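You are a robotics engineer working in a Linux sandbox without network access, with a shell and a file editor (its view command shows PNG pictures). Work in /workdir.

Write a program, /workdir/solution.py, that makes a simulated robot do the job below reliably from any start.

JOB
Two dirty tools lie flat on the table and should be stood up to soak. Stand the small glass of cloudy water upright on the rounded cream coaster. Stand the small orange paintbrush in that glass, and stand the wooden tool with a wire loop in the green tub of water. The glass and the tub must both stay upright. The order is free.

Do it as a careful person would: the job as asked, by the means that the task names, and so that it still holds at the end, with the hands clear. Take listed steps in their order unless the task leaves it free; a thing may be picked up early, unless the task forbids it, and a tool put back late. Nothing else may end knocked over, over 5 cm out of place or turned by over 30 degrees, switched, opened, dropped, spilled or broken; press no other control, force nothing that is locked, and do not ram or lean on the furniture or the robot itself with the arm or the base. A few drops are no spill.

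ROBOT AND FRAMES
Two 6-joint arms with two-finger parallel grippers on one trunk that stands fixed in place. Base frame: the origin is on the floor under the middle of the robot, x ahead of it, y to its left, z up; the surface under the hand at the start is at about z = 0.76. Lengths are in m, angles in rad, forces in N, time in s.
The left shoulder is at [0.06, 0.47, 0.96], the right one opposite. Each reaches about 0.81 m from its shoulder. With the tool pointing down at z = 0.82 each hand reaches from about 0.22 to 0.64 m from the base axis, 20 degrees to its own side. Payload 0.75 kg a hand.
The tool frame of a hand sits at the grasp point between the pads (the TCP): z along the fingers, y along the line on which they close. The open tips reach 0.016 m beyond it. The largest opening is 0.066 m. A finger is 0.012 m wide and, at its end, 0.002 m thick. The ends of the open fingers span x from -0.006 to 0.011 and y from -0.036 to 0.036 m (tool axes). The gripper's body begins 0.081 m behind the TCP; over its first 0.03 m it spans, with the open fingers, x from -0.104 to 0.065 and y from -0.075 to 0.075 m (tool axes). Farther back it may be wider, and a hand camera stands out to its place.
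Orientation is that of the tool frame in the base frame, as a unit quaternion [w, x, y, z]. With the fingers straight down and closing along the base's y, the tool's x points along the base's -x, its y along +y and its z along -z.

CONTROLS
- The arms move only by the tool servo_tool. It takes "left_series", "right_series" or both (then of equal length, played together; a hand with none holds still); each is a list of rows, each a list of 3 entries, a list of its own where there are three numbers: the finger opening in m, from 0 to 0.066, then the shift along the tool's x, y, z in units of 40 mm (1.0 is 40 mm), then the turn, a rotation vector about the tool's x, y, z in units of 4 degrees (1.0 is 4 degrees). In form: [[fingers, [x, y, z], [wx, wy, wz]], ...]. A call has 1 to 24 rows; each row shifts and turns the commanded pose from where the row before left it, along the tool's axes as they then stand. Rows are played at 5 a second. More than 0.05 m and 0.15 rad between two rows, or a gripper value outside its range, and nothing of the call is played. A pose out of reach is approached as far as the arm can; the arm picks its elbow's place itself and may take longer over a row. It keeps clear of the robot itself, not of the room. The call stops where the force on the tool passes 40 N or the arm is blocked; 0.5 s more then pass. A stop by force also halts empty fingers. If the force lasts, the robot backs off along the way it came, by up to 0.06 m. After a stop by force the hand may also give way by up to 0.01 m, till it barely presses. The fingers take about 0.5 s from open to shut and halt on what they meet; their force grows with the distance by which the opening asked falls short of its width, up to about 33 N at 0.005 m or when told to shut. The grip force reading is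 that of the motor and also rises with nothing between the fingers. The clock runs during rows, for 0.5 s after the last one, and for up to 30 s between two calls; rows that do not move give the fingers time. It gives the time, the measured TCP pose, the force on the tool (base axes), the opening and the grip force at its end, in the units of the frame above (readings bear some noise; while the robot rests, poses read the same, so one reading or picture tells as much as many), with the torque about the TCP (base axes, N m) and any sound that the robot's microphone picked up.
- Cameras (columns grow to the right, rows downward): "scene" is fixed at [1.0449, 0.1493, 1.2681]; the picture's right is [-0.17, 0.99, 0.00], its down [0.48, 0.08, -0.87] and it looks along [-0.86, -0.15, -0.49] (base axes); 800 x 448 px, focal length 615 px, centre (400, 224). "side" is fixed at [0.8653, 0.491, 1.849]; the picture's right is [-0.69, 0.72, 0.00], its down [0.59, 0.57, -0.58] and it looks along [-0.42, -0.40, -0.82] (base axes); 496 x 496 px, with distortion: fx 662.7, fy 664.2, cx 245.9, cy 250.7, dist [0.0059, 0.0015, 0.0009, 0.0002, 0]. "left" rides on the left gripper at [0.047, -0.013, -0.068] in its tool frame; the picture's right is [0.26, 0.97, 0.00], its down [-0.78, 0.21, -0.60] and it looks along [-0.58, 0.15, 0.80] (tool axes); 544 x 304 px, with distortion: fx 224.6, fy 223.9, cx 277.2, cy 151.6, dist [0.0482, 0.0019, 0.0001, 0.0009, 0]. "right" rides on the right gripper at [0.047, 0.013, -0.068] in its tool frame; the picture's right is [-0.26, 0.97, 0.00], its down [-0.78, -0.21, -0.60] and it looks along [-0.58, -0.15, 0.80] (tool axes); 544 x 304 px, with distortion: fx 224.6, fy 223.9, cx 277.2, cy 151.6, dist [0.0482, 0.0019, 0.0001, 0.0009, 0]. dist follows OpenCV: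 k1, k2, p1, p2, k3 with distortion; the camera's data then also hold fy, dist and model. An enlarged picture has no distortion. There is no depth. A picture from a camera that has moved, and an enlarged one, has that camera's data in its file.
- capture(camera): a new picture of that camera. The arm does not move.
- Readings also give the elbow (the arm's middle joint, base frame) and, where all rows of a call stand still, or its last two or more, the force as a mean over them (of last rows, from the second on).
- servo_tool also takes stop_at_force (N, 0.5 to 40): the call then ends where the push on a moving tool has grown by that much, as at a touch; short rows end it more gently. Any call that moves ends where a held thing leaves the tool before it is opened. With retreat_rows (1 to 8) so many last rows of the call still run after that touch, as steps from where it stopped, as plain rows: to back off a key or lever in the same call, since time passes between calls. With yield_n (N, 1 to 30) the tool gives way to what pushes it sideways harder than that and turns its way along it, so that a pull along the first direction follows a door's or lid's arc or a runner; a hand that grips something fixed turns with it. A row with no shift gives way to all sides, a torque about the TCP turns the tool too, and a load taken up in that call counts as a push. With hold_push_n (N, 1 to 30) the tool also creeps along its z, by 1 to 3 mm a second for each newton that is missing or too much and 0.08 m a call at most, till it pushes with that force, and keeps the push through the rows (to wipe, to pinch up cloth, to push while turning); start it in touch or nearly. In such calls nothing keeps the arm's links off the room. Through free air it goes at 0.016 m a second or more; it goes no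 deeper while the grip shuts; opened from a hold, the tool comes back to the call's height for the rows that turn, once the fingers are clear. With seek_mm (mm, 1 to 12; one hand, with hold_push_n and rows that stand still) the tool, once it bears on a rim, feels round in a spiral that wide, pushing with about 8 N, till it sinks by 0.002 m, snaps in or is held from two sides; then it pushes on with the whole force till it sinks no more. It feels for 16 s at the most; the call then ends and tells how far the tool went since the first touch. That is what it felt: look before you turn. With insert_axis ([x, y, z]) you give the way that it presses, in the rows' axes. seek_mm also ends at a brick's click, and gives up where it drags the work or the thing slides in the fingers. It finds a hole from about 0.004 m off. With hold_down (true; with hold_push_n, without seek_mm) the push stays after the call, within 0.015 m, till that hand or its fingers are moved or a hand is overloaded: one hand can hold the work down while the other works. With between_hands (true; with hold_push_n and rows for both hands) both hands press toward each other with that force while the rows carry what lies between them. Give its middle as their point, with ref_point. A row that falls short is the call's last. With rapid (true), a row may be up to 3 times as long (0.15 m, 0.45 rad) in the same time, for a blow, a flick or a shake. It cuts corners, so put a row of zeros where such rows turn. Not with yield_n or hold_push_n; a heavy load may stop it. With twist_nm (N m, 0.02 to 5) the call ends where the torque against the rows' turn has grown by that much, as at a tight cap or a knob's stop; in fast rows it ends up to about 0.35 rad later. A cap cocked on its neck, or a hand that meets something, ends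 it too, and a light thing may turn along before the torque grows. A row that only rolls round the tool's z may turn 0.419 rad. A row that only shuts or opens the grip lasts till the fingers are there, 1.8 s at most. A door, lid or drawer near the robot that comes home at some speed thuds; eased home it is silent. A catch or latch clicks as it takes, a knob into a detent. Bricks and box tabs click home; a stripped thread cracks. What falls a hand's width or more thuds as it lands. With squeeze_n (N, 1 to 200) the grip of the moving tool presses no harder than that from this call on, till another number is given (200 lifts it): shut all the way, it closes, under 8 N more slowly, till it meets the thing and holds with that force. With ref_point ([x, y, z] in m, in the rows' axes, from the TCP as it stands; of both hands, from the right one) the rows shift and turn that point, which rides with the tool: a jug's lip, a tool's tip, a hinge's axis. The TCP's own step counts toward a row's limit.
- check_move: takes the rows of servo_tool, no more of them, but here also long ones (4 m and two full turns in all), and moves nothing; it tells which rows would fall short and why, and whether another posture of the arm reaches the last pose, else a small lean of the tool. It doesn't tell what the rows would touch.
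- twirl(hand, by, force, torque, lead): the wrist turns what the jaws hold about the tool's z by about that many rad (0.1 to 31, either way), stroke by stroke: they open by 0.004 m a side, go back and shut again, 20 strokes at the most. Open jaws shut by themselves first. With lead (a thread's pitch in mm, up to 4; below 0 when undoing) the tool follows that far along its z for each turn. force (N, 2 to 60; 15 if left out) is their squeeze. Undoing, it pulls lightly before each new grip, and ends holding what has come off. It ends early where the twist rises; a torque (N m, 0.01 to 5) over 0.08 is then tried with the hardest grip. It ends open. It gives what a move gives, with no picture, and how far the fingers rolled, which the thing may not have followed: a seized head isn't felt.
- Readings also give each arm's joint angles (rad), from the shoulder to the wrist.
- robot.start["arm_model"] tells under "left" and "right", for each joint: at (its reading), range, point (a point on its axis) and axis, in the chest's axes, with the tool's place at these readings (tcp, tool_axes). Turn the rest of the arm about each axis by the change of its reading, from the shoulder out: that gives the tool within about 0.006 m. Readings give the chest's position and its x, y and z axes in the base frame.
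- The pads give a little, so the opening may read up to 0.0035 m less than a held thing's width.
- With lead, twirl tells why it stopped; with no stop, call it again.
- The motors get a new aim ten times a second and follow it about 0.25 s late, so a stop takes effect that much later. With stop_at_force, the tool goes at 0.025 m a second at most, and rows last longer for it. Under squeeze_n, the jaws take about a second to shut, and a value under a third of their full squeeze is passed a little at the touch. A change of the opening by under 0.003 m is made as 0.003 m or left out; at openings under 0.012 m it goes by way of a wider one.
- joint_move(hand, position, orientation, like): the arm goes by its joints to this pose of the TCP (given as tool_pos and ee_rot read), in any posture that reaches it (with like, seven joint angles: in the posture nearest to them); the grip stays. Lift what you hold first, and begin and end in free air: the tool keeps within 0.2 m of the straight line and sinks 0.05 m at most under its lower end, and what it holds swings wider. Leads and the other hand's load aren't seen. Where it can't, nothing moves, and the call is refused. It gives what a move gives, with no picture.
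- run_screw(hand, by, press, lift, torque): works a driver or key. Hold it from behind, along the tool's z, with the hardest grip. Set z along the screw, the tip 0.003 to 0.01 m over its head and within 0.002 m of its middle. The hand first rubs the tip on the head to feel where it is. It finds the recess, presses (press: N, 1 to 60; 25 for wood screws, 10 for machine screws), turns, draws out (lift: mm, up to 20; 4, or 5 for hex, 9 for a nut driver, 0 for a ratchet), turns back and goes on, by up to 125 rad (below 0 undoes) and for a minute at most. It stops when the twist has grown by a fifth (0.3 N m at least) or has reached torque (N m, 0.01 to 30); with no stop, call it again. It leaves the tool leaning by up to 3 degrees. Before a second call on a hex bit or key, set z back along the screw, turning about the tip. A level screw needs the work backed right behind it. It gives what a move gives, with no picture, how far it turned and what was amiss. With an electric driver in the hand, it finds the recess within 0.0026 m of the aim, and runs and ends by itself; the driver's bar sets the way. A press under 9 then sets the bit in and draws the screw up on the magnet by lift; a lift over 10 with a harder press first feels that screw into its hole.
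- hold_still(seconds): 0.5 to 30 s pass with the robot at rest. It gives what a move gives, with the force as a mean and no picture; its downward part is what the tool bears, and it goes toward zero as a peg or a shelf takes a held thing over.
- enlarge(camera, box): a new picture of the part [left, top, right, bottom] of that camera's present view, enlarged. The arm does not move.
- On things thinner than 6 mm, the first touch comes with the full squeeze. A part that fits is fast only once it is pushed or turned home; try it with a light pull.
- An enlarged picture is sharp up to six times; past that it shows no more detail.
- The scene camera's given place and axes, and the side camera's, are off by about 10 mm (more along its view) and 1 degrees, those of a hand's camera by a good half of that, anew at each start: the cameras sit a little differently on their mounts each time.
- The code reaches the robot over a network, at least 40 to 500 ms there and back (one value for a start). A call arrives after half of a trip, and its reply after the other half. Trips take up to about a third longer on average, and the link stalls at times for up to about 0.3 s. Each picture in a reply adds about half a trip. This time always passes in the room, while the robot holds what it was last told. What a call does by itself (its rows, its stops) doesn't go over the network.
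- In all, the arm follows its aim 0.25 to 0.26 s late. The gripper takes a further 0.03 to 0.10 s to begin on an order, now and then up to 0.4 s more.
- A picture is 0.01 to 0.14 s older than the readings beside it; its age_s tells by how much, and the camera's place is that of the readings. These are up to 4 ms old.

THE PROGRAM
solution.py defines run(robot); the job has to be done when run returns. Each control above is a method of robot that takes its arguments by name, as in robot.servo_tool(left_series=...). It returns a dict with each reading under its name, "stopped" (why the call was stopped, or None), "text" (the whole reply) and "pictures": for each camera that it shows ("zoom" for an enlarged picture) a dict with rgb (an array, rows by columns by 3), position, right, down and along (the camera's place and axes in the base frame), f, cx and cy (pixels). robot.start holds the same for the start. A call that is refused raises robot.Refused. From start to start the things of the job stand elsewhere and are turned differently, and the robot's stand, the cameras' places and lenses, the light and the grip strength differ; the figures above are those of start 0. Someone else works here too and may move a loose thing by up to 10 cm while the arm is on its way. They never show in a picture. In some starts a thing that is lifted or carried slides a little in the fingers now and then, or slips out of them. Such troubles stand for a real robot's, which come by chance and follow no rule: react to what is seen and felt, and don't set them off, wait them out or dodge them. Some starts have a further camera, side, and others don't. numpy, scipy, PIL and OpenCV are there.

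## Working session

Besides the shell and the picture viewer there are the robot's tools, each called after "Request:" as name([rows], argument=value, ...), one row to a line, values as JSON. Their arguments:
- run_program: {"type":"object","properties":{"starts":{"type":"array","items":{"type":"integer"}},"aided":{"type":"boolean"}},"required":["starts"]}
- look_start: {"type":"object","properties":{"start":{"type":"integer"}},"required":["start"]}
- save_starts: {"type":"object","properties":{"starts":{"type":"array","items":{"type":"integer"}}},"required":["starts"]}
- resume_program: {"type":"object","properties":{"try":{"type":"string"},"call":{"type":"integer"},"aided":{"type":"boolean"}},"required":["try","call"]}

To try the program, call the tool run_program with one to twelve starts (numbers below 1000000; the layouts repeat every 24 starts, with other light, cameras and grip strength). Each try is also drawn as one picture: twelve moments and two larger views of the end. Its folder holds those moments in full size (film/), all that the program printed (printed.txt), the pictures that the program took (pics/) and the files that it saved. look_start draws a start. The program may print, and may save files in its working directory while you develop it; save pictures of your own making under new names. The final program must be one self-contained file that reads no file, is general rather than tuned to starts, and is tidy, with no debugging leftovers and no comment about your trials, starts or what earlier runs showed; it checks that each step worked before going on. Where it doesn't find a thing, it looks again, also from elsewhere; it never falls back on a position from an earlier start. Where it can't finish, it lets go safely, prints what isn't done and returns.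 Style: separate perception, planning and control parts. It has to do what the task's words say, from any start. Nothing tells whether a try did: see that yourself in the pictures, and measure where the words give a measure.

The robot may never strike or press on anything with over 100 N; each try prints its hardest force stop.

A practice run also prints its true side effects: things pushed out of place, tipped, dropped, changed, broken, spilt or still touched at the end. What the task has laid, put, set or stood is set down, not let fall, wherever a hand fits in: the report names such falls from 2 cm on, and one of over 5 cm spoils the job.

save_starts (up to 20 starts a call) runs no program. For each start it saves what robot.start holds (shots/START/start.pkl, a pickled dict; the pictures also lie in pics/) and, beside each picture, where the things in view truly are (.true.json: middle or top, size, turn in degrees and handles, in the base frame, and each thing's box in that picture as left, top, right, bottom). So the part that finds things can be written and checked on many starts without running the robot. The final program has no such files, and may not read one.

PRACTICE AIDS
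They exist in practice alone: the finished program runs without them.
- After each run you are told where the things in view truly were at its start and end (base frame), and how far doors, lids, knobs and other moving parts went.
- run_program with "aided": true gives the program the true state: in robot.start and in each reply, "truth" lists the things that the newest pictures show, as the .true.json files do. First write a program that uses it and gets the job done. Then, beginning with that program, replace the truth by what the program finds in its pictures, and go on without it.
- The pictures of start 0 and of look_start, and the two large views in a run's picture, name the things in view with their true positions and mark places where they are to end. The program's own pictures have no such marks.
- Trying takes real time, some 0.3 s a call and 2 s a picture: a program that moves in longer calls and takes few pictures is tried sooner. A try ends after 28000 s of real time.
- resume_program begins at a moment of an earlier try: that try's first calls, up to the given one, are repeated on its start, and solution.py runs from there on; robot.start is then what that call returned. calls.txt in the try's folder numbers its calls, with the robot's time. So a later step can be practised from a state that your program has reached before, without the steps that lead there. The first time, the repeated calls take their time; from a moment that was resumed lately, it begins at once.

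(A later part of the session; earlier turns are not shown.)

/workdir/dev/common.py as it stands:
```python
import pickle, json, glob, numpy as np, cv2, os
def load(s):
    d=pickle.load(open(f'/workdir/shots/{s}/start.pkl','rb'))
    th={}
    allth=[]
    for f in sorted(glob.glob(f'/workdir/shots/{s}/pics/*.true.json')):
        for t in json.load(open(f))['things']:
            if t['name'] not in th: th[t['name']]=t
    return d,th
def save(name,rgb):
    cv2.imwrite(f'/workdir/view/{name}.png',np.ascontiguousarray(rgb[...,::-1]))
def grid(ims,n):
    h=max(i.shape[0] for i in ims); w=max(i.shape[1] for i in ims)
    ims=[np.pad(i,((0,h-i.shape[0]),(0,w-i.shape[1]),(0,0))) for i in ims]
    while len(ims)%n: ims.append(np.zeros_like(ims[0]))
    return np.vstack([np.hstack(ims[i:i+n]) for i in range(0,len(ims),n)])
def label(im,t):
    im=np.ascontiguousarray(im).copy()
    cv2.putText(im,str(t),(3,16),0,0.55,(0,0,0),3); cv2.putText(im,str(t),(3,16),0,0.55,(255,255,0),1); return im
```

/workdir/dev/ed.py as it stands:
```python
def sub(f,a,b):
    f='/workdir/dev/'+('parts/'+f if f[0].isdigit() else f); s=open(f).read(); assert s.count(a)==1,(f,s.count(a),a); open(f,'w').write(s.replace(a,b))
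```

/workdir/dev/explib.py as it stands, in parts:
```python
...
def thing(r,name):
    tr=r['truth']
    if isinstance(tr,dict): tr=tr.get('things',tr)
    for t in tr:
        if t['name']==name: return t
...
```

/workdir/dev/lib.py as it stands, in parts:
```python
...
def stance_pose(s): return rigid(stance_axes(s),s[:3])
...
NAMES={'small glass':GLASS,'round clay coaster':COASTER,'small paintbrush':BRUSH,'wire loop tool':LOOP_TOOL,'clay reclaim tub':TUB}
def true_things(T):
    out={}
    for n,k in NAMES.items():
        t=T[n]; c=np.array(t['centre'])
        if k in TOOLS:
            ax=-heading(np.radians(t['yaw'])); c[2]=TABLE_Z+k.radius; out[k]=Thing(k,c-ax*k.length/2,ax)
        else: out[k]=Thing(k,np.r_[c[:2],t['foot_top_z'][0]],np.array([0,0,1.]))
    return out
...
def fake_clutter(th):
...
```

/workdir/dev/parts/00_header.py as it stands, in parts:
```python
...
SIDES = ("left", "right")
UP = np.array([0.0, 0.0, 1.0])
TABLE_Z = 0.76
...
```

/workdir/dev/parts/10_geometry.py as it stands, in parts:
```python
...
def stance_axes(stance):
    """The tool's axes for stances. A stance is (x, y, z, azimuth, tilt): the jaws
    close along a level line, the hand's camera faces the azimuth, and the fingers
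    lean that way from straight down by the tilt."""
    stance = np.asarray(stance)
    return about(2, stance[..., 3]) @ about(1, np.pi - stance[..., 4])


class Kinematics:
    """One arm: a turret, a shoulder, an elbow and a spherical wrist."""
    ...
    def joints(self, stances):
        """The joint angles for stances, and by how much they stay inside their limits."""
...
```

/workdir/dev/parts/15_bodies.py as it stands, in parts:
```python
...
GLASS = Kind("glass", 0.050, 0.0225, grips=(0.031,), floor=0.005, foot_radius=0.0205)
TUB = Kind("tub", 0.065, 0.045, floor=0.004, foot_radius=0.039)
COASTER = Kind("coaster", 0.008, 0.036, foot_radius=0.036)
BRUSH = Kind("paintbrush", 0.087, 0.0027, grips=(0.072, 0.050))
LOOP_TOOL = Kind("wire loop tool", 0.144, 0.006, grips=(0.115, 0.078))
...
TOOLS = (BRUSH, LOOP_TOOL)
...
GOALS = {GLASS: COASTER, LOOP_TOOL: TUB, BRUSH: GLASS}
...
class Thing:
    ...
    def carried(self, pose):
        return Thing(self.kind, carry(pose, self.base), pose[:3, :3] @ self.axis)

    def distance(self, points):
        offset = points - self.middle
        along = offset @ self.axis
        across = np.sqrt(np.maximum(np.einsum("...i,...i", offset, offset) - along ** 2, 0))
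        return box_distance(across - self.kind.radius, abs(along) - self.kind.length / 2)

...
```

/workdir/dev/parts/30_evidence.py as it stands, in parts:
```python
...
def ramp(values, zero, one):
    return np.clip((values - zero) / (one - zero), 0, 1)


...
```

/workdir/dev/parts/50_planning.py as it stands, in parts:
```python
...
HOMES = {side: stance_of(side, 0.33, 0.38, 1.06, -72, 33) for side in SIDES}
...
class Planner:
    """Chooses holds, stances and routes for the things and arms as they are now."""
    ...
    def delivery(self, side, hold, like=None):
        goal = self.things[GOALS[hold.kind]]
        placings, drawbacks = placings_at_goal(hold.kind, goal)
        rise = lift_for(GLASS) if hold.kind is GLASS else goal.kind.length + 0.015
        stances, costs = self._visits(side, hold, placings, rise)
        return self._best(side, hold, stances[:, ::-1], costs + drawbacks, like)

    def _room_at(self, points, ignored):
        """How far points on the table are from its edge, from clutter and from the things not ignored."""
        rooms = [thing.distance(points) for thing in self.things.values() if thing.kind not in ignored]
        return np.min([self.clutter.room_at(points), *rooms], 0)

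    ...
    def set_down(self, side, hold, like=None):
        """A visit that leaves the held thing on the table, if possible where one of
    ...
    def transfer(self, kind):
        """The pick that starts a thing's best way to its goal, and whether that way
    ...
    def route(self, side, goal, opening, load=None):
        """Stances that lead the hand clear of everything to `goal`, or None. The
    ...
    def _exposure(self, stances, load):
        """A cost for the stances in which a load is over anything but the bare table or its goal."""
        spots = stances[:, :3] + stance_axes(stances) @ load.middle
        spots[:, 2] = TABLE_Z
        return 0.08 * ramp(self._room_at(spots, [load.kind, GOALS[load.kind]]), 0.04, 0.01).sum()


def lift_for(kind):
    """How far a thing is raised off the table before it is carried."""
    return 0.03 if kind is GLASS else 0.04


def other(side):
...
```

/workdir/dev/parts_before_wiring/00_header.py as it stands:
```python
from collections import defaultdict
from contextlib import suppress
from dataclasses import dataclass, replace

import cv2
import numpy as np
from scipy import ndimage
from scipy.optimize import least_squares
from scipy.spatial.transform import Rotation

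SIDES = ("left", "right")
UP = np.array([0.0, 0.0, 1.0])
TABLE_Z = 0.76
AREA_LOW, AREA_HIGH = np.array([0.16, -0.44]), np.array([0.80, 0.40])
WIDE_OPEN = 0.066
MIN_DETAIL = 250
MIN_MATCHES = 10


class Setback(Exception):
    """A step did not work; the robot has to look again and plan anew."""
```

```bash
cd /workdir/dev; cat lib.py; ls -la /workdir/view /workdir/dev/view 2>&1 | tail -8
```

```text
import glob
exec(''.join(open(f).read()+'\n\n' for f in sorted(glob.glob('/workdir/dev/parts/*.py'))))
from common import *
def stance_pose(s): return rigid(stance_axes(s),s[:3])
def pose_of(P): 
    R=np.array([P['right'],P['down'],P['along']]).T
    return rigid(Rotation.from_matrix(R).as_matrix(),P['position'])
def undist(P):
    if 'dist' not in P: return P
    K=np.array([[P['f'],0,P['cx']-.5],[0,P['fy'],P['cy']-.5],[0,0,1]]); f=P['f']*1.03
    K2=np.array([[f,0,P['cx']-.5],[0,f,P['cy']-.5],[0,0,1]])
    return dict(P,rgb=cv2.undistort(P['rgb'],K,np.array(P['dist']),None,K2),f=f)
def tool_of(r,h):
    q=r[h+'_ee_rot']; return rigid(Rotation.from_quat(q[1:]+q[:1]).as_matrix(),r[h+'_tool_pos'])
def unpack(vs):
    out=[]
    for d in vs:
        R=d['told']; tiles=[dict(rgb=cv2.imdecode(png,1)[...,::-1 if png.ravel()[0]==255 else 1],f=l[0,0],cx=l[0,2]+.5,cy=l[1,2]+.5,right=R[:3,0],down=R[:3,1],along=R[:3,2],position=R[:3,3]) for png,l in d['pics']]
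        v=View(d['camera'],tiles,d.get('depth',1),d['joints'],d.get('openings',dict(left=0.066,right=0.066))); v.pose=d['pose']; v.ntiles=len(tiles)
        out.append(v)
    return out
def calib_of(D):
    st=D['start']; c=Calibration({s:Kinematics(st['arm_model'][s],st['chest position']) for s in SIDES},st['pictures']); c.values=D['values'].copy(); return c
def u8(x): return np.clip(x,0,255).astype(np.uint8)
def fit_to(im,w,h):
    k=min(w/im.shape[1],h/im.shape[0]); return cv2.resize(im,None,fx=k,fy=k,interpolation=cv2.INTER_AREA)
def latest(s,name='views.pkl'): return sorted(glob.glob(f'/workdir/runs/*_start{s}/{name}'))[-1]
def loadviews(s):
    D=pickle.load(open(latest(s),'rb')); return unpack(D['views']),D
def flat(v,sheet):
    c,d=v.flatten(sheet); return u8(c*(d>0)[...,None]),d
NAMES={'small glass':GLASS,'round clay coaster':COASTER,'small paintbrush':BRUSH,'wire loop tool':LOOP_TOOL,'clay reclaim tub':TUB}
def true_things(T):
    out={}
    for n,k in NAMES.items():
        t=T[n]; c=np.array(t['centre'])
        if k in TOOLS:
            ax=-heading(np.radians(t['yaw'])); c[2]=TABLE_Z+k.radius; out[k]=Thing(k,c-ax*k.length/2,ax)
        else: out[k]=Thing(k,np.r_[c[:2],t['foot_top_z'][0]],np.array([0,0,1.]))
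    return out
def clutter_pic(c):
    H=((c.field<0).sum(0)*c.CELL); im=cv2.applyColorMap(np.clip(H/0.15*255,0,255).astype(np.uint8),cv2.COLORMAP_JET)[...,::-1].copy()
    im[H==0]=60; im[c.room>0]=200
    return cv2.resize(im,None,fx=4,fy=4,interpolation=cv2.INTER_NEAREST)
def fake_clutter(th):
    c=Clutter.__new__(Clutter); c.sheet=Sheet.level(AREA_LOW,AREA_HIGH,TABLE_Z,c.CELL); cells=c.sheet.grid(); levels=np.arange(0,0.3,c.CELL)
    H=np.zeros(cells.shape[:2],np.float32)
    for n,t in th.items():
        if n in NAMES or not ('size' in t or 'corners' in t): continue
        if 'corners' in t: P=np.array(t['corners']); top=t['top_z']+0.02
        else:
            a=heading(np.radians(t.get('yaw',0))); b=np.cross(UP,a); P=np.array([t['centre']+i*a*t['size'][0]/2+j*b*t['size'][1]/2 for i,j in((1,1),(1,-1),(-1,-1),(-1,1))]); top=t['foot_top_z'][1]+0.02
        m=np.zeros(H.shape,np.uint8); cv2.fillConvexPoly(m,np.round(c.sheet.pixels(P)).astype(np.int32),1); H=np.maximum(H,m*(top-TABLE_Z))
    taken=levels[:,None,None]<H
    c.field=(ndimage.distance_transform_edt(~taken)-0.5)*c.CELL
    c.room=ndimage.distance_transform_edt(np.pad((H==0)&(cells[...,0]>0.25)&(cells[...,1]>-0.2),1))[1:-1,1:-1]*c.CELL
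    return c
def fmt(s): return '(%.2f %.2f %.3f %4.0f %3.0f)'%(*s[:3],*np.degrees(s[3:]))

KN={k.name:k for k in KINDS}
def untup(t): return None if t is None else Thing(KN[t[0]],t[1],t[2])
def loadrun(r):
    p=glob.glob(f'/workdir/runs/{r:03d}_*/data.pkl' if isinstance(r,int) else f'/workdir/runs/{r}/data.pkl')[0]; D=pickle.load(open(p,'rb')); D['calib']=calib_of(D); f=p.replace('data.pkl','values.npy'); D['calib'].values=np.load(f) if os.path.exists(f) else D['calib'].values; D['name']=p.split('/')[-2]; return D
def views_of(D,look):
    vs=unpack(look['views'])
    for v in vs: D['calib'].place(v)
    return vs
def bright(im,g=0.7): return u8(255*(np.clip(im,0,255)/255)**g)
def st_of(D,r,side):
    q=np.array(r[side+'_joint angles'])[Kinematics.REAL_JOINTS]; return D['calib'].tool_pose(side,q),q
def show_events(D,side,a,b):
    ev=[e for e in D['events'] if a<=e[0]<=b]; p1=st_of(D,ev[-1][3],side)[0][:3,3]
    for n,name,k,r in ev:
        p,q=st_of(D,r,side); print(n,len(k.get(side+'_series',[])),((p[:3,3]-p1)*1e3).round(1),np.round(r[side+'_ft_force']),round(r[side+'_gripper_width']*1e3,1))
    print(q.round(2))
RUNS=['008_start3','010_start0','010_start1','010_start2','010_start4']+['012_start%d'%i for i in(5,7,8,12,13,20)]
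def true_thing(truth,kind):
    t=[truth.get(n) for n,k in NAMES.items() if k is kind][0]; c=np.array(t['centre'])
    if kind in TOOLS:
        el=np.radians(np.arange(0,90,0.25)); ext=np.ptp(t['foot_top_z']); w=t['size'][2]; tilt=np.radians(t['tilt'] if t['tilt']<=90 else 180-t['tilt'])
        roll=np.arccos(np.clip(np.cos(tilt)/np.cos(el),0,1)); model=kind.length*np.sin(el)+(w*np.cos(roll)+t['size'][1]*np.sin(roll))*np.cos(el)
        up=np.sin(el[np.argmin(abs(model-ext)+1e3*(el>tilt+0.01))]); up=0 if up<0.03 else up
        ax=-heading(np.radians(t['yaw']))*np.sqrt(1-up*up)+up*UP
        if not up and c[2]<TABLE_Z+kind.radius+0.002: c[2]=TABLE_Z+kind.radius
        return Thing(kind,c-ax*kind.length/2,ax)
    return Thing(kind,np.r_[c[:2],t['foot_top_z'][0]],UP)
def crop(v,th,size=170,image=None,k=1.0):
    p=v.pixels(th.middle); L=v.local(th.middle); s=v.lens[0,0]/max(L[2],0.02); r=k*max(th.kind.length*0.62,th.kind.radius*1.9)*s; h=size/2
    M=np.array([[h/r,0,h-p[0]*h/r],[0,h/r,h-p[1]*h/r]])
    return label(cv2.warpAffine(u8(v.image if image is None else image),M,(size,size),flags=cv2.INTER_AREA),'%s %d'%(v.camera[:2],s))
def kind_of(l): return KN[l['kind'] if 'kind' in l else l['hold'][0]]
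TABLE=Job.TABLE
def set_detail(v,points):
    if v.detail!=v.lens[0,0]: return
    L=v.local(points); p=v.pixels(points); ok=(L[:,2]>0.02)&(p>0).all(1)&(p<v.image.shape[1::-1]).all(1)
    v.detail=v.lens[0,0]/np.median(L[ok,2] if ok.any() else abs(L[:,2]))
def tints(D):
    if 'tints' not in D: D['tints']=tints_of(views_of(D,D['looks'][0]))
    return D['tints']
-rw-r--r-- 1 agent agent 1077686 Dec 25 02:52 map.png
-rw-r--r-- 1 agent agent 3730251 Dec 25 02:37 scene0.png
-rw-r--r-- 1 agent agent 3658969 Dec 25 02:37 scene1.png
-rw-r--r-- 1 agent agent 3597930 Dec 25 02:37 scene2.png
-rw-r--r-- 1 agent agent 3827527 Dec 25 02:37 scene3.png
-rw-r--r-- 1 agent agent 5449317 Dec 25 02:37 side0.png
-rw-r--r-- 1 agent agent 5304335 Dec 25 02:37 side1.png
-rw-r--r-- 1 agent agent 2065745 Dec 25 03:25 t.png
```

```bash
cd /workdir/dev; grep -n "def save" -A4 common.py; ls -lat /workdir/view /workdir/dev/*.png 2>/dev/null | head -4
```

```text
10:def save(name,rgb):
11-    cv2.imwrite(f'/workdir/view/{name}.png',np.ascontiguousarray(rgb[...,::-1]))
12-def grid(ims,n):
13-    h=max(i.shape[0] for i in ims); w=max(i.shape[1] for i in ims)
14-    ims=[np.pad(i,((0,h-i.shape[0]),(0,w-i.shape[1]),(0,0))) for i in ims]
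/workdir/view:
total 41568
-rw-r--r-- 1 agent agent 1507445 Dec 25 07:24 h1.png
drwxr-xr-x 8 agent agent    4096 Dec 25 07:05 ..
```

View /workdir/view/h1.png

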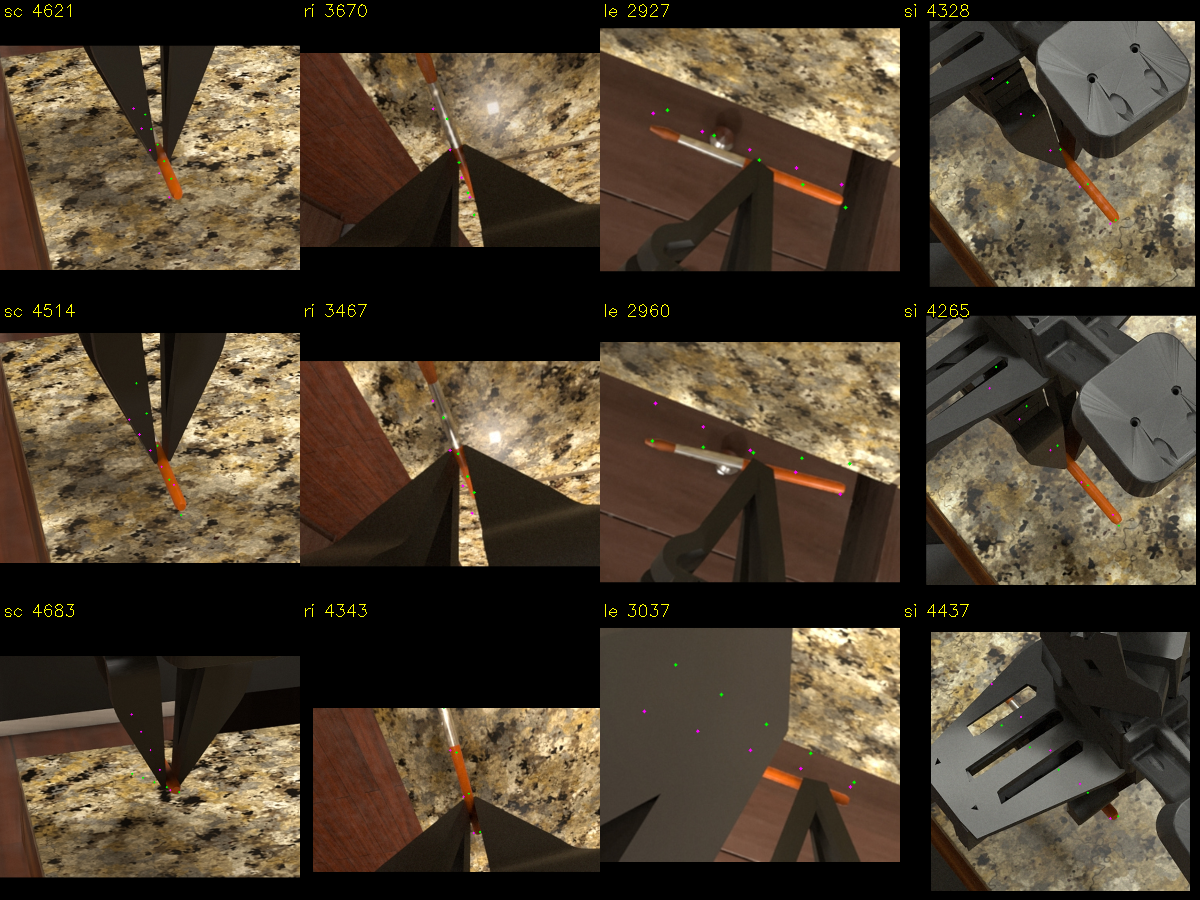

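```bash
cd /workdir/dev; cat parts/35_clutter.py; cat p1.py
```

```text
class Clutter:
    """What else stands on the table. All space counts as taken that no view has
    looked through onto the table's speckle."""

    CELL, TALLEST = 0.008, 0.15
    SLAB_FRONT, SLAB_TOP = 0.17, 0.83

    def __init__(self, views, things):
        fine = Sheet.level(AREA_LOW, AREA_HIGH, TABLE_Z, 0.001)
        self.sheet = Sheet.level(AREA_LOW, AREA_HIGH, TABLE_Z, self.CELL)
        cells = self.sheet.grid()
        levels = np.arange(0, 0.3, self.CELL)
        patterns = [view.speckle(fine)[0] for view in views]
        total = sum(patterns)
        free = np.zeros((len(levels),) + cells.shape[:2], bool)
        for view, pattern in zip(views, patterns):
            bare = self._bare(pattern, total - pattern)
            eye = view.pose[:3, 3]
            for layer, level in zip(free, levels[levels < self.TALLEST]):
                beyond = eye + (cells - eye) * (eye[2] - TABLE_Z) / (eye[2] - TABLE_Z - level)
                layer |= cv2.remap(bare, fine.pixels(beyond).astype(np.float32), None, cv2.INTER_NEAREST) > 0
        top = np.zeros(cells.shape[:2], np.uint8)
        outline = cv2.boxPoints(cv2.minAreaRect(np.argwhere(ndimage.binary_opening(free[0], iterations=2))[:, ::-1]))
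        cv2.fillConvexPoly(top, np.round(outline).astype(np.int32), 1)
        covered = (top > 0) & ~free[0]
        for thing in things:
            covered &= thing.distance(cells) > 0.02
        covered = ndimage.binary_opening(covered, np.ones((3, 3)))
        taken = np.logical_and.accumulate(~free, 0) & covered & (levels < self.TALLEST)[:, None, None]
        self.field = (ndimage.distance_transform_edt(~taken) - 0.5) * self.CELL
        self.room = ndimage.distance_transform_edt(np.pad((top > 0) & ~covered, 1))[1:-1, 1:-1] * self.CELL

    @staticmethod
    def _bare(pattern, others):
        power = blur(pattern * pattern, 4)
        agreement = blur(pattern * others, 4) / np.sqrt(power * blur(others * others, 4) + 1e-9)
        alike = agreement > 0.6
        typical = np.percentile(power[alike], 60) if alike.any() else 0
        return ndimage.binary_erosion(alike & (power > 0.15 * typical), np.ones((11, 11))).astype(np.uint8)

    def distance(self, points):
        """From points to the clutter or to the slab that the arms stand on."""
        cols, rows = np.moveaxis(self.sheet.pixels(points), -1, 0)
        height = (points[..., 2] - TABLE_Z) / self.CELL
        clutter = ndimage.map_coordinates(self.field, [height, rows, cols], order=1, mode="nearest")
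        return np.minimum(clutter, box_distance(points[..., 0] - self.SLAB_FRONT, points[..., 2] - self.SLAB_TOP))

    def room_at(self, points):
        """How far points lie inside the bare part of the table top."""
        return ndimage.map_coordinates(self.room, np.moveaxis(self.sheet.pixels(points), -1, 0)[::-1], order=1)
from lib import *
import time,sys
HOME=np.array([0.33,0.38,1.06,np.radians(-72),np.radians(33)]); H={'left':HOME,'right':HOME*[1,-1,1,-1,1]}
for s in map(int,sys.argv[1:]):
    d,th=load(s)
    if not all(n in th for n in NAMES): print(s,'missing'); continue
    K={h:Kinematics(d['arm_model'][h],d['chest position']) for h in SIDES}; T=true_things(th); c=fake_clutter(th); out=[]; t0=time.time()
    for kind in (GLASS,LOOP_TOOL,BRUSH):
        for leg in range(3):
            P=Planner(K,c,T,dict(H)); v,rel=P.transfer(kind)
            if v is None: out.append(kind.name[:5]+' NONE'); break
            r0=P.route(v.side,v.stances[0],0.066)
            P=Planner(K,c,T,{**H,v.side:v.stances[2]}); w=P.set_down(v.side,v.hold) if rel else P.delivery(v.side,v.hold)
            r1=P.route(v.side,w.stances[0],2*kind.radius,v.hold)
            T[kind]=v.hold.carried(stance_pose(w.stances[1]))
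            r2=Planner(K,c,T,{**H,v.side:w.stances[2]}).route(v.side,H[v.side],opening_for(kind))
            dl=np.degrees(np.arctan2(-v.hold.axis[0],-v.hold.axis[2])); 
            out.append('%s %s%s %.1f t%.0f>%.0f%s%s'%(kind.name[:5],v.side[0],'~' if rel else '',v.cost,np.degrees(v.stances[1,4]),np.degrees(w.stances[1,4]),'' if kind is GLASS or rel else ' l%.0f'%(dl-np.degrees(w.stances[1,4])),''.join(' NOROUTE%d'%i for i,r in enumerate((r0,r1,r2)) if r is None))+' m%.2f'%min(K[v.side].joints(v.stances)[1].min(),K[v.side].joints(w.stances)[1].min())+(' z%.0f'%(1e3*(r1[:,2].max()-max(v.stances[2,2],w.stances[0,2]))) if r1 is not None else ''))
            if not rel: break
    print(s,' | '.join(out),'%.0fs'%(time.time()-t0),flush=True)
```

```bash
cd /workdir/dev; export OMP_NUM_THREADS=1 OPENBLAS_NUM_THREADS=1; cat > p2.py <<'E'
from lib import *
import time,sys
H=HOMES
for s in map(int,sys.argv[1:]):
    d,th=load(s)
    if not all(n in th for n in NAMES): print(s,'missing'); continue
    K={h:Kinematics(d['arm_model'][h],d['chest position']) for h in SIDES}; T=true_things(th); c=fake_clutter(th); out=[]; t0=time.time()
    for kind in (GLASS,LOOP_TOOL,BRUSH):
        for leg in range(3):
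            P=Planner(K,c,T,dict(H)); v,rel=P.transfer(kind)
            if v is None: out.append(kind.name[:5]+' NONE'); break
            t1=time.time()
            P=Planner(K,c,T,{**H,v.side:v.stances[2]}); w=P.set_down(v.side,v.hold) if rel else P.delivery(v.side,v.hold)
            t1=time.time(); r1=P.route(v.side,w.stances[0],2*kind.radius,v.hold); t1=time.time()-t1
            if kind in TOOLS:
                if r1 is None: out.append('NOROUTE')
                else:
                    pl=r1[:,:3]-np.linalg.norm(v.hold.base)*UP; pl[:,2]=np.maximum(pl[:,2],TABLE_Z)
                    room=np.min([t.distance(pl) for t in T.values() if t.kind is not kind and t.is_standing and t.kind is not COASTER],0)
                    out.append('%s %s%s %.1f room %.0f end %.0f top %.0f m%.2f %.1fs'%(kind.name[:4],v.side[0],'~' if rel else '',v.cost,room.min()*1e3,room[-1]*1e3,1e3*(r1[:,2].max()-TABLE_Z),K[v.side].joints(r1)[1].min(),t1))
            T[kind]=v.hold.carried(stance_pose(w.stances[1]))
            if not rel: break
    print(s,' | '.join(out),flush=True)
E
(python3 p2.py 0 1 2 3 4 5 6 7 8 9 10 11 > /tmp/a.txt & python3 p2.py 12 13 14 15 16 17 18 19 20 21 22 23 > /tmp/b.txt; wait); cat /tmp/a.txt /tmp/b.txt
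```

```text
0 wire r~ 2.6 room 64 end 66 top 125 m0.27 0.1s | wire l 0.7 room -3 end 8 top 197 m0.38 0.2s | pain r 1.0 room 15 end 21 top 162 m0.49 0.1s
1 wire l 1.8 room -2 end 8 top 185 m0.29 0.0s | pain r 1.0 room 18 end 21 top 154 m0.46 0.1s
2 wire r~ 2.4 room 112 end 112 top 56 m0.42 0.0s | wire l 0.9 room 10 end 10 top 219 m0.33 0.1s | pain r~ 2.8 room 93 end 93 top 57 m0.32 0.0s | pain l 1.0 room 8 end 21 top 163 m0.41 0.1s
3 wire l 1.2 room 2 end 8 top 187 m0.29 0.1s | pain r 1.1 room 21 end 21 top 163 m0.44 0.2s
4 wire r~ 2.3 room 99 end 99 top 56 m0.42 0.0s | wire l 0.8 room 8 end 8 top 219 m0.40 0.1s | pain r 1.0 room 9 end 21 top 165 m0.51 0.0s
5 wire r 1.1 room 10 end 10 top 219 m0.27 0.2s | pain r~ 2.9 room 85 end 98 top 57 m0.38 0.0s | pain l 1.0 room 21 end 21 top 163 m0.34 0.2s
6 wire l 1.2 room 3 end 8 top 186 m0.38 0.0s | pain r 1.0 room 18 end 21 top 166 m0.41 0.1s
7 wire r~ 2.4 room 88 end 88 top 56 m0.42 0.0s | wire l 0.8 room 8 end 8 top 199 m0.38 0.1s | pain r 1.1 room 18 end 21 top 164 m0.46 0.1s
8 wire r~ 2.3 room 92 end 92 top 56 m0.47 0.0s | wire l 0.8 room -2 end 8 top 188 m0.46 0.2s | pain r 1.9 room 14 end 21 top 161 m0.24 0.3s
9 wire r~ 3.3 room 106 end 106 top 56 m0.40 0.1s | wire l 1.7 room 10 end 10 top 219 m0.23 0.4s | pain r 1.0 room 21 end 21 top 166 m0.52 0.2s
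10 wire l 1.0 room -3 end 8 top 188 m0.39 0.1s | pain r 1.0 room 15 end 21 top 165 m0.55 0.1s
11 wire r 2.3 room 2 end 10 top 189 m0.22 0.1s | pain r 1.7 room 20 end 21 top 151 m0.34 0.1s
12 wire l 2.0 room -3 end 10 top 189 m0.25 0.1s | pain l 1.8 room 17 end 21 top 164 m0.24 0.2s
13 wire r~ 2.4 room 87 end 87 top 56 m0.37 0.0s | wire l 0.9 room -8 end 8 top 188 m0.38 0.0s | pain r 1.0 room 9 end 21 top 161 m0.48 0.1s
14 wire l 1.8 room 2 end 8 top 185 m0.25 0.0s | pain r 1.2 room 19 end 21 top 164 m0.39 0.1s
15 wire r~ 2.7 room 55 end 69 top 56 m0.40 0.0s | wire l 1.1 room 10 end 10 top 202 m0.40 0.2s | pain r 1.2 room 14 end 21 top 165 m0.38 0.1s
16 wire l 0.9 room 8 end 8 top 221 m0.43 0.2s | pain r 1.5 room 21 end 21 top 163 m0.40 0.1s
17 wire r~ 3.0 room 91 end 91 top 56 m0.40 0.0s | wire l 1.5 room 2 end 11 top 205 m0.18 0.4s | pain r 1.8 room 21 end 21 top 169 m0.31 0.1s
18 wire l 1.6 room 8 end 8 top 212 m0.30 0.1s | pain r~ 4.9 room 92 end 108 top 86 m0.23 0.0s | pain l 1.1 room 21 end 21 top 194 m0.38 0.2s
19 wire l 1.1 room 9 end 11 top 220 m0.33 0.1s | pain r 1.1 room 18 end 21 top 154 m0.53 0.1s
20 wire l 1.6 room 11 end 11 top 220 m0.29 0.2s | pain r~ 4.8 room 121 end 196 top 56 m0.38 0.0s | pain r 1.0 room 21 end 21 top 166 m0.41 0.1s
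21 wire r~ 2.5 room 73 end 73 top 56 m0.44 0.0s | wire l 1.0 room 8 end 8 top 221 m0.31 0.1s | pain r 1.1 room 20 end 21 top 164 m0.50 0.1s
22 wire r~ 2.4 room 63 end 65 top 56 m0.43 0.0s | wire l 0.8 room -16 end 8 top 187 m0.38 0.1s | pain r 1.3 room 15 end 21 top 166 m0.35 0.1s
23 wire r~ 2.4 room 99 end 99 top 56 m0.37 0.0s | wire l 0.8 room -9 end 8 top 188 m0.38 0.1s | pain r 2.1 room 14 end 21 top 156 m0.21 0.2s
```

```bash
cd /workdir/dev; export OMP_NUM_THREADS=1 OPENBLAS_NUM_THREADS=1; python3 - <<'E'
from ed import sub
sub('50_planning.py', '''        """A cost for the stances in which a load is over anything but the bare table or its goal."""
        spots = stances[:, :3] + stance_axes(stances) @ load.middle
        spots[:, 2] = TABLE_Z
        return 0.08 * ramp(self._room_at(spots, [load.kind, GOALS[load.kind]]), 0.04, 0.01).sum()
''', '''        """A cost for the stances in which a load is over anything but the bare table or its
        goal, and for those in which a tool would strike something if it swung down in the jaws."""
        spots = stances[:, :3] + stance_axes(stances) @ load.middle
        spots[:, 2] = TABLE_Z
        costs = 0.08 * ramp(self._room_at(spots, [load.kind, GOALS[load.kind]]), 0.04, 0.01)
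        if load.kind in TOOLS:
            ends = np.c_[stances[:, :2], np.maximum(stances[:, 2] - np.linalg.norm(load.base), TABLE_Z)]
            rooms = [thing.distance(ends) for thing in self.things.values() if thing.kind in (GLASS, TUB)]
            costs += 0.2 * ramp(np.min([self.clutter.distance(ends), *rooms], 0), 0.025, 0.005)
        return costs.sum()
''')
sub('50_planning.py', "goal.kind.length + 0.015", "goal.kind.length + 0.025")
E
(python3 p2.py 0 1 2 3 4 5 6 7 8 9 10 11 > /tmp/a.txt & python3 p2.py 12 13 14 15 16 17 18 19 20 21 22 23 > /tmp/b.txt; wait); cat /tmp/a.txt /tmp/b.txt
```

```text
0 wire r~ 2.6 room 64 end 66 top 125 m0.27 0.1s | wire l 0.7 room 17 end 17 top 225 m0.32 0.2s | pain r 1.0 room 23 end 31 top 175 m0.50 0.1s
1 wire l 1.7 room 18 end 18 top 221 m0.28 0.0s | pain r 1.0 room 27 end 31 top 164 m0.47 0.1s
2 wire r~ 2.4 room 112 end 112 top 56 m0.42 0.0s | wire l 0.8 room 20 end 20 top 210 m0.33 0.0s | pain r~ 2.8 room 93 end 93 top 57 m0.32 0.0s | pain l 1.0 room 21 end 31 top 164 m0.41 0.1s
3 wire l 1.1 room 17 end 17 top 224 m0.27 0.2s | pain r 1.1 room 19 end 31 top 164 m0.43 0.1s
4 wire r~ 2.3 room 99 end 99 top 56 m0.42 0.0s | wire l 0.7 room 17 end 17 top 210 m0.40 0.1s | pain r 1.0 room 21 end 31 top 164 m0.52 0.1s
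5 wire r 1.0 room 20 end 20 top 210 m0.32 0.2s | pain r~ 2.9 room 85 end 98 top 57 m0.38 0.0s | pain l 1.0 room 22 end 31 top 164 m0.34 0.1s
6 wire l 1.2 room 17 end 17 top 223 m0.38 0.1s | pain r 1.0 room 22 end 31 top 164 m0.42 0.1s
7 wire r~ 2.3 room 88 end 88 top 56 m0.42 0.0s | wire l 0.8 room 17 end 17 top 210 m0.38 0.1s | pain r 1.0 room 21 end 31 top 164 m0.48 0.1s
8 wire r~ 2.3 room 92 end 92 top 56 m0.47 0.0s | wire l 0.8 room 17 end 17 top 225 m0.44 0.2s | pain r 1.8 room 27 end 31 top 162 m0.24 0.2s
9 wire r~ 3.3 room 106 end 106 top 56 m0.40 0.2s | wire l 1.7 room 20 end 20 top 274 m0.23 0.4s | pain r 1.0 room 23 end 31 top 164 m0.53 0.1s
10 wire l 1.0 room 17 end 17 top 226 m0.42 0.2s | pain r 1.0 room 24 end 31 top 164 m0.44 0.1s
11 wire r 2.3 room 20 end 20 top 207 m0.20 0.1s | pain r 1.7 room 26 end 31 top 161 m0.33 0.0s
12 wire l 1.9 room 18 end 20 top 227 m0.23 0.2s | pain l 1.7 room 24 end 31 top 166 m0.26 0.1s
13 wire r~ 2.4 room 87 end 87 top 56 m0.37 0.0s | wire l 0.8 room 17 end 17 top 224 m0.33 0.1s | pain r 1.0 room 22 end 31 top 164 m0.50 0.1s
14 wire l 1.8 room 18 end 18 top 221 m0.23 0.1s | pain r 1.1 room 26 end 31 top 164 m0.40 0.1s
15 wire r~ 2.6 room 55 end 69 top 56 m0.40 0.0s | wire l 1.0 room 20 end 20 top 213 m0.46 0.1s | pain r 1.1 room 22 end 31 top 166 m0.39 0.0s
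16 wire l 0.8 room 17 end 17 top 197 m0.43 0.2s | pain r 1.5 room 23 end 31 top 164 m0.40 0.1s
17 wire r~ 3.1 room 91 end 91 top 56 m0.40 0.1s | wire l 1.5 room 20 end 20 top 233 m0.05 0.5s | pain r 1.8 room 21 end 31 top 161 m0.31 0.0s
18 wire l 1.6 room 17 end 17 top 221 m0.30 0.1s | pain r~ 4.9 room 92 end 108 top 86 m0.23 0.0s | pain l 1.0 room 27 end 31 top 164 m0.38 0.2s
19 wire l 1.0 room 20 end 20 top 231 m0.28 0.1s | pain r 1.1 room 27 end 31 top 164 m0.53 0.1s
20 wire l 1.6 room 18 end 20 top 205 m0.28 0.1s | pain r~ 4.8 room 121 end 196 top 56 m0.38 0.0s | pain r 1.0 room 23 end 31 top 164 m0.41 0.1s
21 wire r~ 2.4 room 73 end 73 top 56 m0.44 0.0s | wire l 0.9 room 17 end 17 top 209 m0.30 0.1s | pain r 1.1 room 26 end 31 top 164 m0.51 0.1s
22 wire r~ 2.3 room 63 end 65 top 56 m0.43 0.0s | wire l 0.8 room 17 end 17 top 207 m0.37 0.1s | pain r 1.3 room 23 end 31 top 166 m0.35 0.1s
23 wire r~ 2.3 room 99 end 99 top 56 m0.37 0.0s | wire l 0.8 room 17 end 17 top 226 m0.31 0.1s | pain r 2.1 room 22 end 31 top 166 m0.23 0.2s
```

```bash
cd /workdir/dev; cat parts/00_header.py parts/10_geometry.py; awk 'length>120{print FILENAME":"FNR": "length}' parts/*.py
```

```text
"""Stands the glass on the coaster, the paintbrush in the glass and the loop tool in the tub.

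The robot first looks at the table from many sides. The table's speckle gives it the
errors of its joints and cameras and shows where clutter stands, and models of the five
things are fitted to the pictures. Then it moves one thing at a time: it plans a hold
that suits both the pick and the delivery, looks again before it grips, while it carries
and before it lets go, and checks the whole scene after every move.
"""

from contextlib import suppress
from dataclasses import dataclass, replace

import cv2
import numpy as np
from scipy import ndimage
from scipy.optimize import least_squares
from scipy.spatial.transform import Rotation

SIDES = ("left", "right")
UP = np.array([0.0, 0.0, 1.0])
TABLE_Z = 0.76
AREA_LOW, AREA_HIGH = np.array([0.16, -0.44]), np.array([0.80, 0.40])
WIDE_OPEN = 0.066


class Setback(Exception):
    """A step did not work; the robot has to look again and plan anew."""
# =============================================================================
# Geometry
# =============================================================================

def rigid(rotation, position):
    """A 4x4 pose from a rotation matrix and a position."""
    pose = np.eye(4)
    pose[:3, :3], pose[:3, 3] = rotation, position
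    return pose


def carry(pose, points):
    """Points given in the frame `pose`, expressed in its parent frame."""
    return np.asarray(points) @ pose[:3, :3].T + pose[:3, 3]


def nudged(pose, change):
    """`pose` shifted by change[:3] and turned about its own origin by change[3:]."""
    return rigid(cv2.Rodrigues(np.array(change[3:6], float))[0] @ pose[:3, :3],
                 pose[:3, 3] + change[:3])


def pose_change(old, new):
    """The inverse of `nudged`: the shift and rotation vector from old to new."""
    turn = Rotation.from_matrix(new[:3, :3] @ old[:3, :3].T).as_rotvec()
    return np.r_[new[:3, 3] - old[:3, 3], turn]


def unit(vectors):
    return vectors / np.linalg.norm(vectors, axis=-1, keepdims=True)


def heading(angle):
    """Level unit vectors for angles about the base's z."""
    return np.stack([np.cos(angle), np.sin(angle), np.zeros_like(angle)], -1)


def wrap(angle):
    return (angle + np.pi) % (2 * np.pi) - np.pi


def ring(radius, height, count):
    return radius * heading(np.arange(count) * 2 * np.pi / count) + [0, 0, height]


def lattice(*axes):
    """Every combination of the values along the given axes, one to a row."""
    return np.stack(np.meshgrid(*axes, indexing="ij"), -1).reshape(-1, len(axes))


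def padded(points, margin):
    """Points whose convex hull is larger by about `margin` all round."""
    return (points[:, None] + margin * np.r_[np.eye(3), -np.eye(3)]).reshape(-1, 3)


class Sheet:
    """A pixel grid laid on a plane in space."""

    def __init__(self, origin, col_axis, row_axis, size, step):
        self.origin, self.step = np.array(origin, float), step
        self.axes = np.array([col_axis, row_axis], float)
        self.size = tuple(int(round(side / step)) for side in size)

    @classmethod
    def level(cls, low, high, z, step):
        """The level rectangle between two corners; columns along x, rows along y."""
        return cls([low[0], low[1], z], [1, 0, 0], [0, 1, 0], np.subtract(high, low)[:2], step)

    def points(self, pixels):
        return self.origin + self.step * np.asarray(pixels) @ self.axes

    def pixels(self, points):
        return (np.asarray(points) - self.origin) @ self.axes.T / self.step

    def grid(self):
        """The place of every pixel, as rows by columns by 3."""
        return self.points(np.stack(np.meshgrid(*map(np.arange, self.size)), -1))


def about(axis, angles):
    """Rotation matrices about the base's y (axis 1) or z (axis 2)."""
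    angles = np.asarray(angles, float)
    i, j = (axis + 1) % 3, (axis + 2) % 3
    matrix = np.zeros(angles.shape + (3, 3))
    matrix[..., axis, axis] = 1
    matrix[..., i, i] = matrix[..., j, j] = np.cos(angles)
    matrix[..., j, i], matrix[..., i, j] = np.sin(angles), -np.sin(angles)
    return matrix


def stance_axes(stance):
    """The tool's axes for stances. A stance is (x, y, z, azimuth, tilt): the jaws
    close along a level line, the hand's camera faces the azimuth, and the fingers
    lean that way from straight down by the tilt."""
    stance = np.asarray(stance)
    return about(2, stance[..., 3]) @ about(1, np.pi - stance[..., 4])


class Kinematics:
    """One arm: a turret, a shoulder, an elbow and a spherical wrist."""

    REAL_JOINTS = [0, 1, 3, 4, 5, 6]

    def __init__(self, model, chest):
        points, angles = np.array(model["point"]), model["at"]
        self.sense = np.sign(model["axis"][0][2])
        self.shoulder = points[1] + np.round(chest, 3)
        upper = points[3] - points[1]
        self.upper = np.linalg.norm(upper)
        self.crook = np.arctan2(np.hypot(*upper[:2]), upper[2]) - angles[1]
        self.fore = np.linalg.norm(points[5] - points[3])
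        self.hand = np.linalg.norm(model["tcp"] - points[5])
        self.limits = np.array(model["range"])[self.REAL_JOINTS]
        # One posture throughout: the elbow bent and up, the wrist never straight or flipped.
        self.limits[2, 0], self.limits[3], self.limits[4, 0] = self.crook + 0.28, (-1.9, 1.9), 0.2

    def chain(self, joints):
        """The elbow, the wrist and the tool's axes for joint angles."""
        turret, lift, bend, roll, pitch, twist = np.moveaxis(np.asarray(joints), -1, 0)
        plane = about(2, self.sense * turret)
        elbow = self.shoulder + self.upper * (plane @ about(1, lift + self.crook))[..., 2]
        forearm = plane @ about(1, lift + bend)
        axes = forearm @ about(2, self.sense * roll) @ about(1, pitch) @ about(2, self.sense * twist)
        return elbow, elbow + self.fore * forearm[..., 2], axes

    def pose(self, joints):
        _, wrist, axes = self.chain(joints)
        return rigid(axes, wrist + self.hand * axes[:, 2])

    def joints(self, stances):
        """The joint angles for stances, and by how much they stay inside their limits."""
        stances = np.asarray(stances, float)
        axes = stance_axes(stances)
        x, y, z = np.moveaxis(stances[..., :3] - self.hand * axes[..., 2] - self.shoulder, -1, 0)
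        cosine = (x * x + y * y + z * z - self.upper ** 2 - self.fore ** 2) / (2 * self.upper * self.fore)
        bend = np.arccos(np.clip(cosine, -1, 1))
        lift = (np.arctan2(np.hypot(x, y), z)
                - np.arctan2(self.fore * np.sin(bend), self.upper + self.fore * np.cos(bend)))
        turret = np.arctan2(y, x)
        rest = np.swapaxes(about(2, turret) @ about(1, lift + bend), -1, -2) @ axes
        joints = np.stack([self.sense * turret, lift - self.crook, bend + self.crook,
                           self.sense * np.arctan2(rest[..., 1, 2], rest[..., 0, 2]),
                           np.arccos(np.clip(rest[..., 2, 2], -1, 1)),
                           self.sense * np.arctan2(rest[..., 2, 1], -rest[..., 2, 0])], -1)
        return joints, np.minimum(joints - self.limits[:, 0], self.limits[:, 1] - joints).min(-1)

    def bearing(self, points):
        """The azimuth of points as seen from the shoulder."""
        offset = np.asarray(points)[..., :2] - self.shoulder[:2]
        return np.arctan2(offset[..., 1], offset[..., 0])

    def unwound(self, stances):
        """Stances with their azimuth within half a turn of the arm's own direction,
        so that going evenly from one to another never overwinds the wrist."""
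        stances = np.array(stances, float)
        bearing = self.bearing(stances)
        stances[..., 3] = bearing + wrap(stances[..., 3] - bearing)
        return stances
parts/32_finding.py:75: 121
parts/32_finding.py:76: 132
parts/32_finding.py:123: 122
parts/32_finding.py:152: 140
parts/32_finding.py:154: 121
parts/50_planning.py:248: 121
parts/50_planning.py:249: 121
parts/60_control.py:75: 131
parts/70_job.py:98: 122
```

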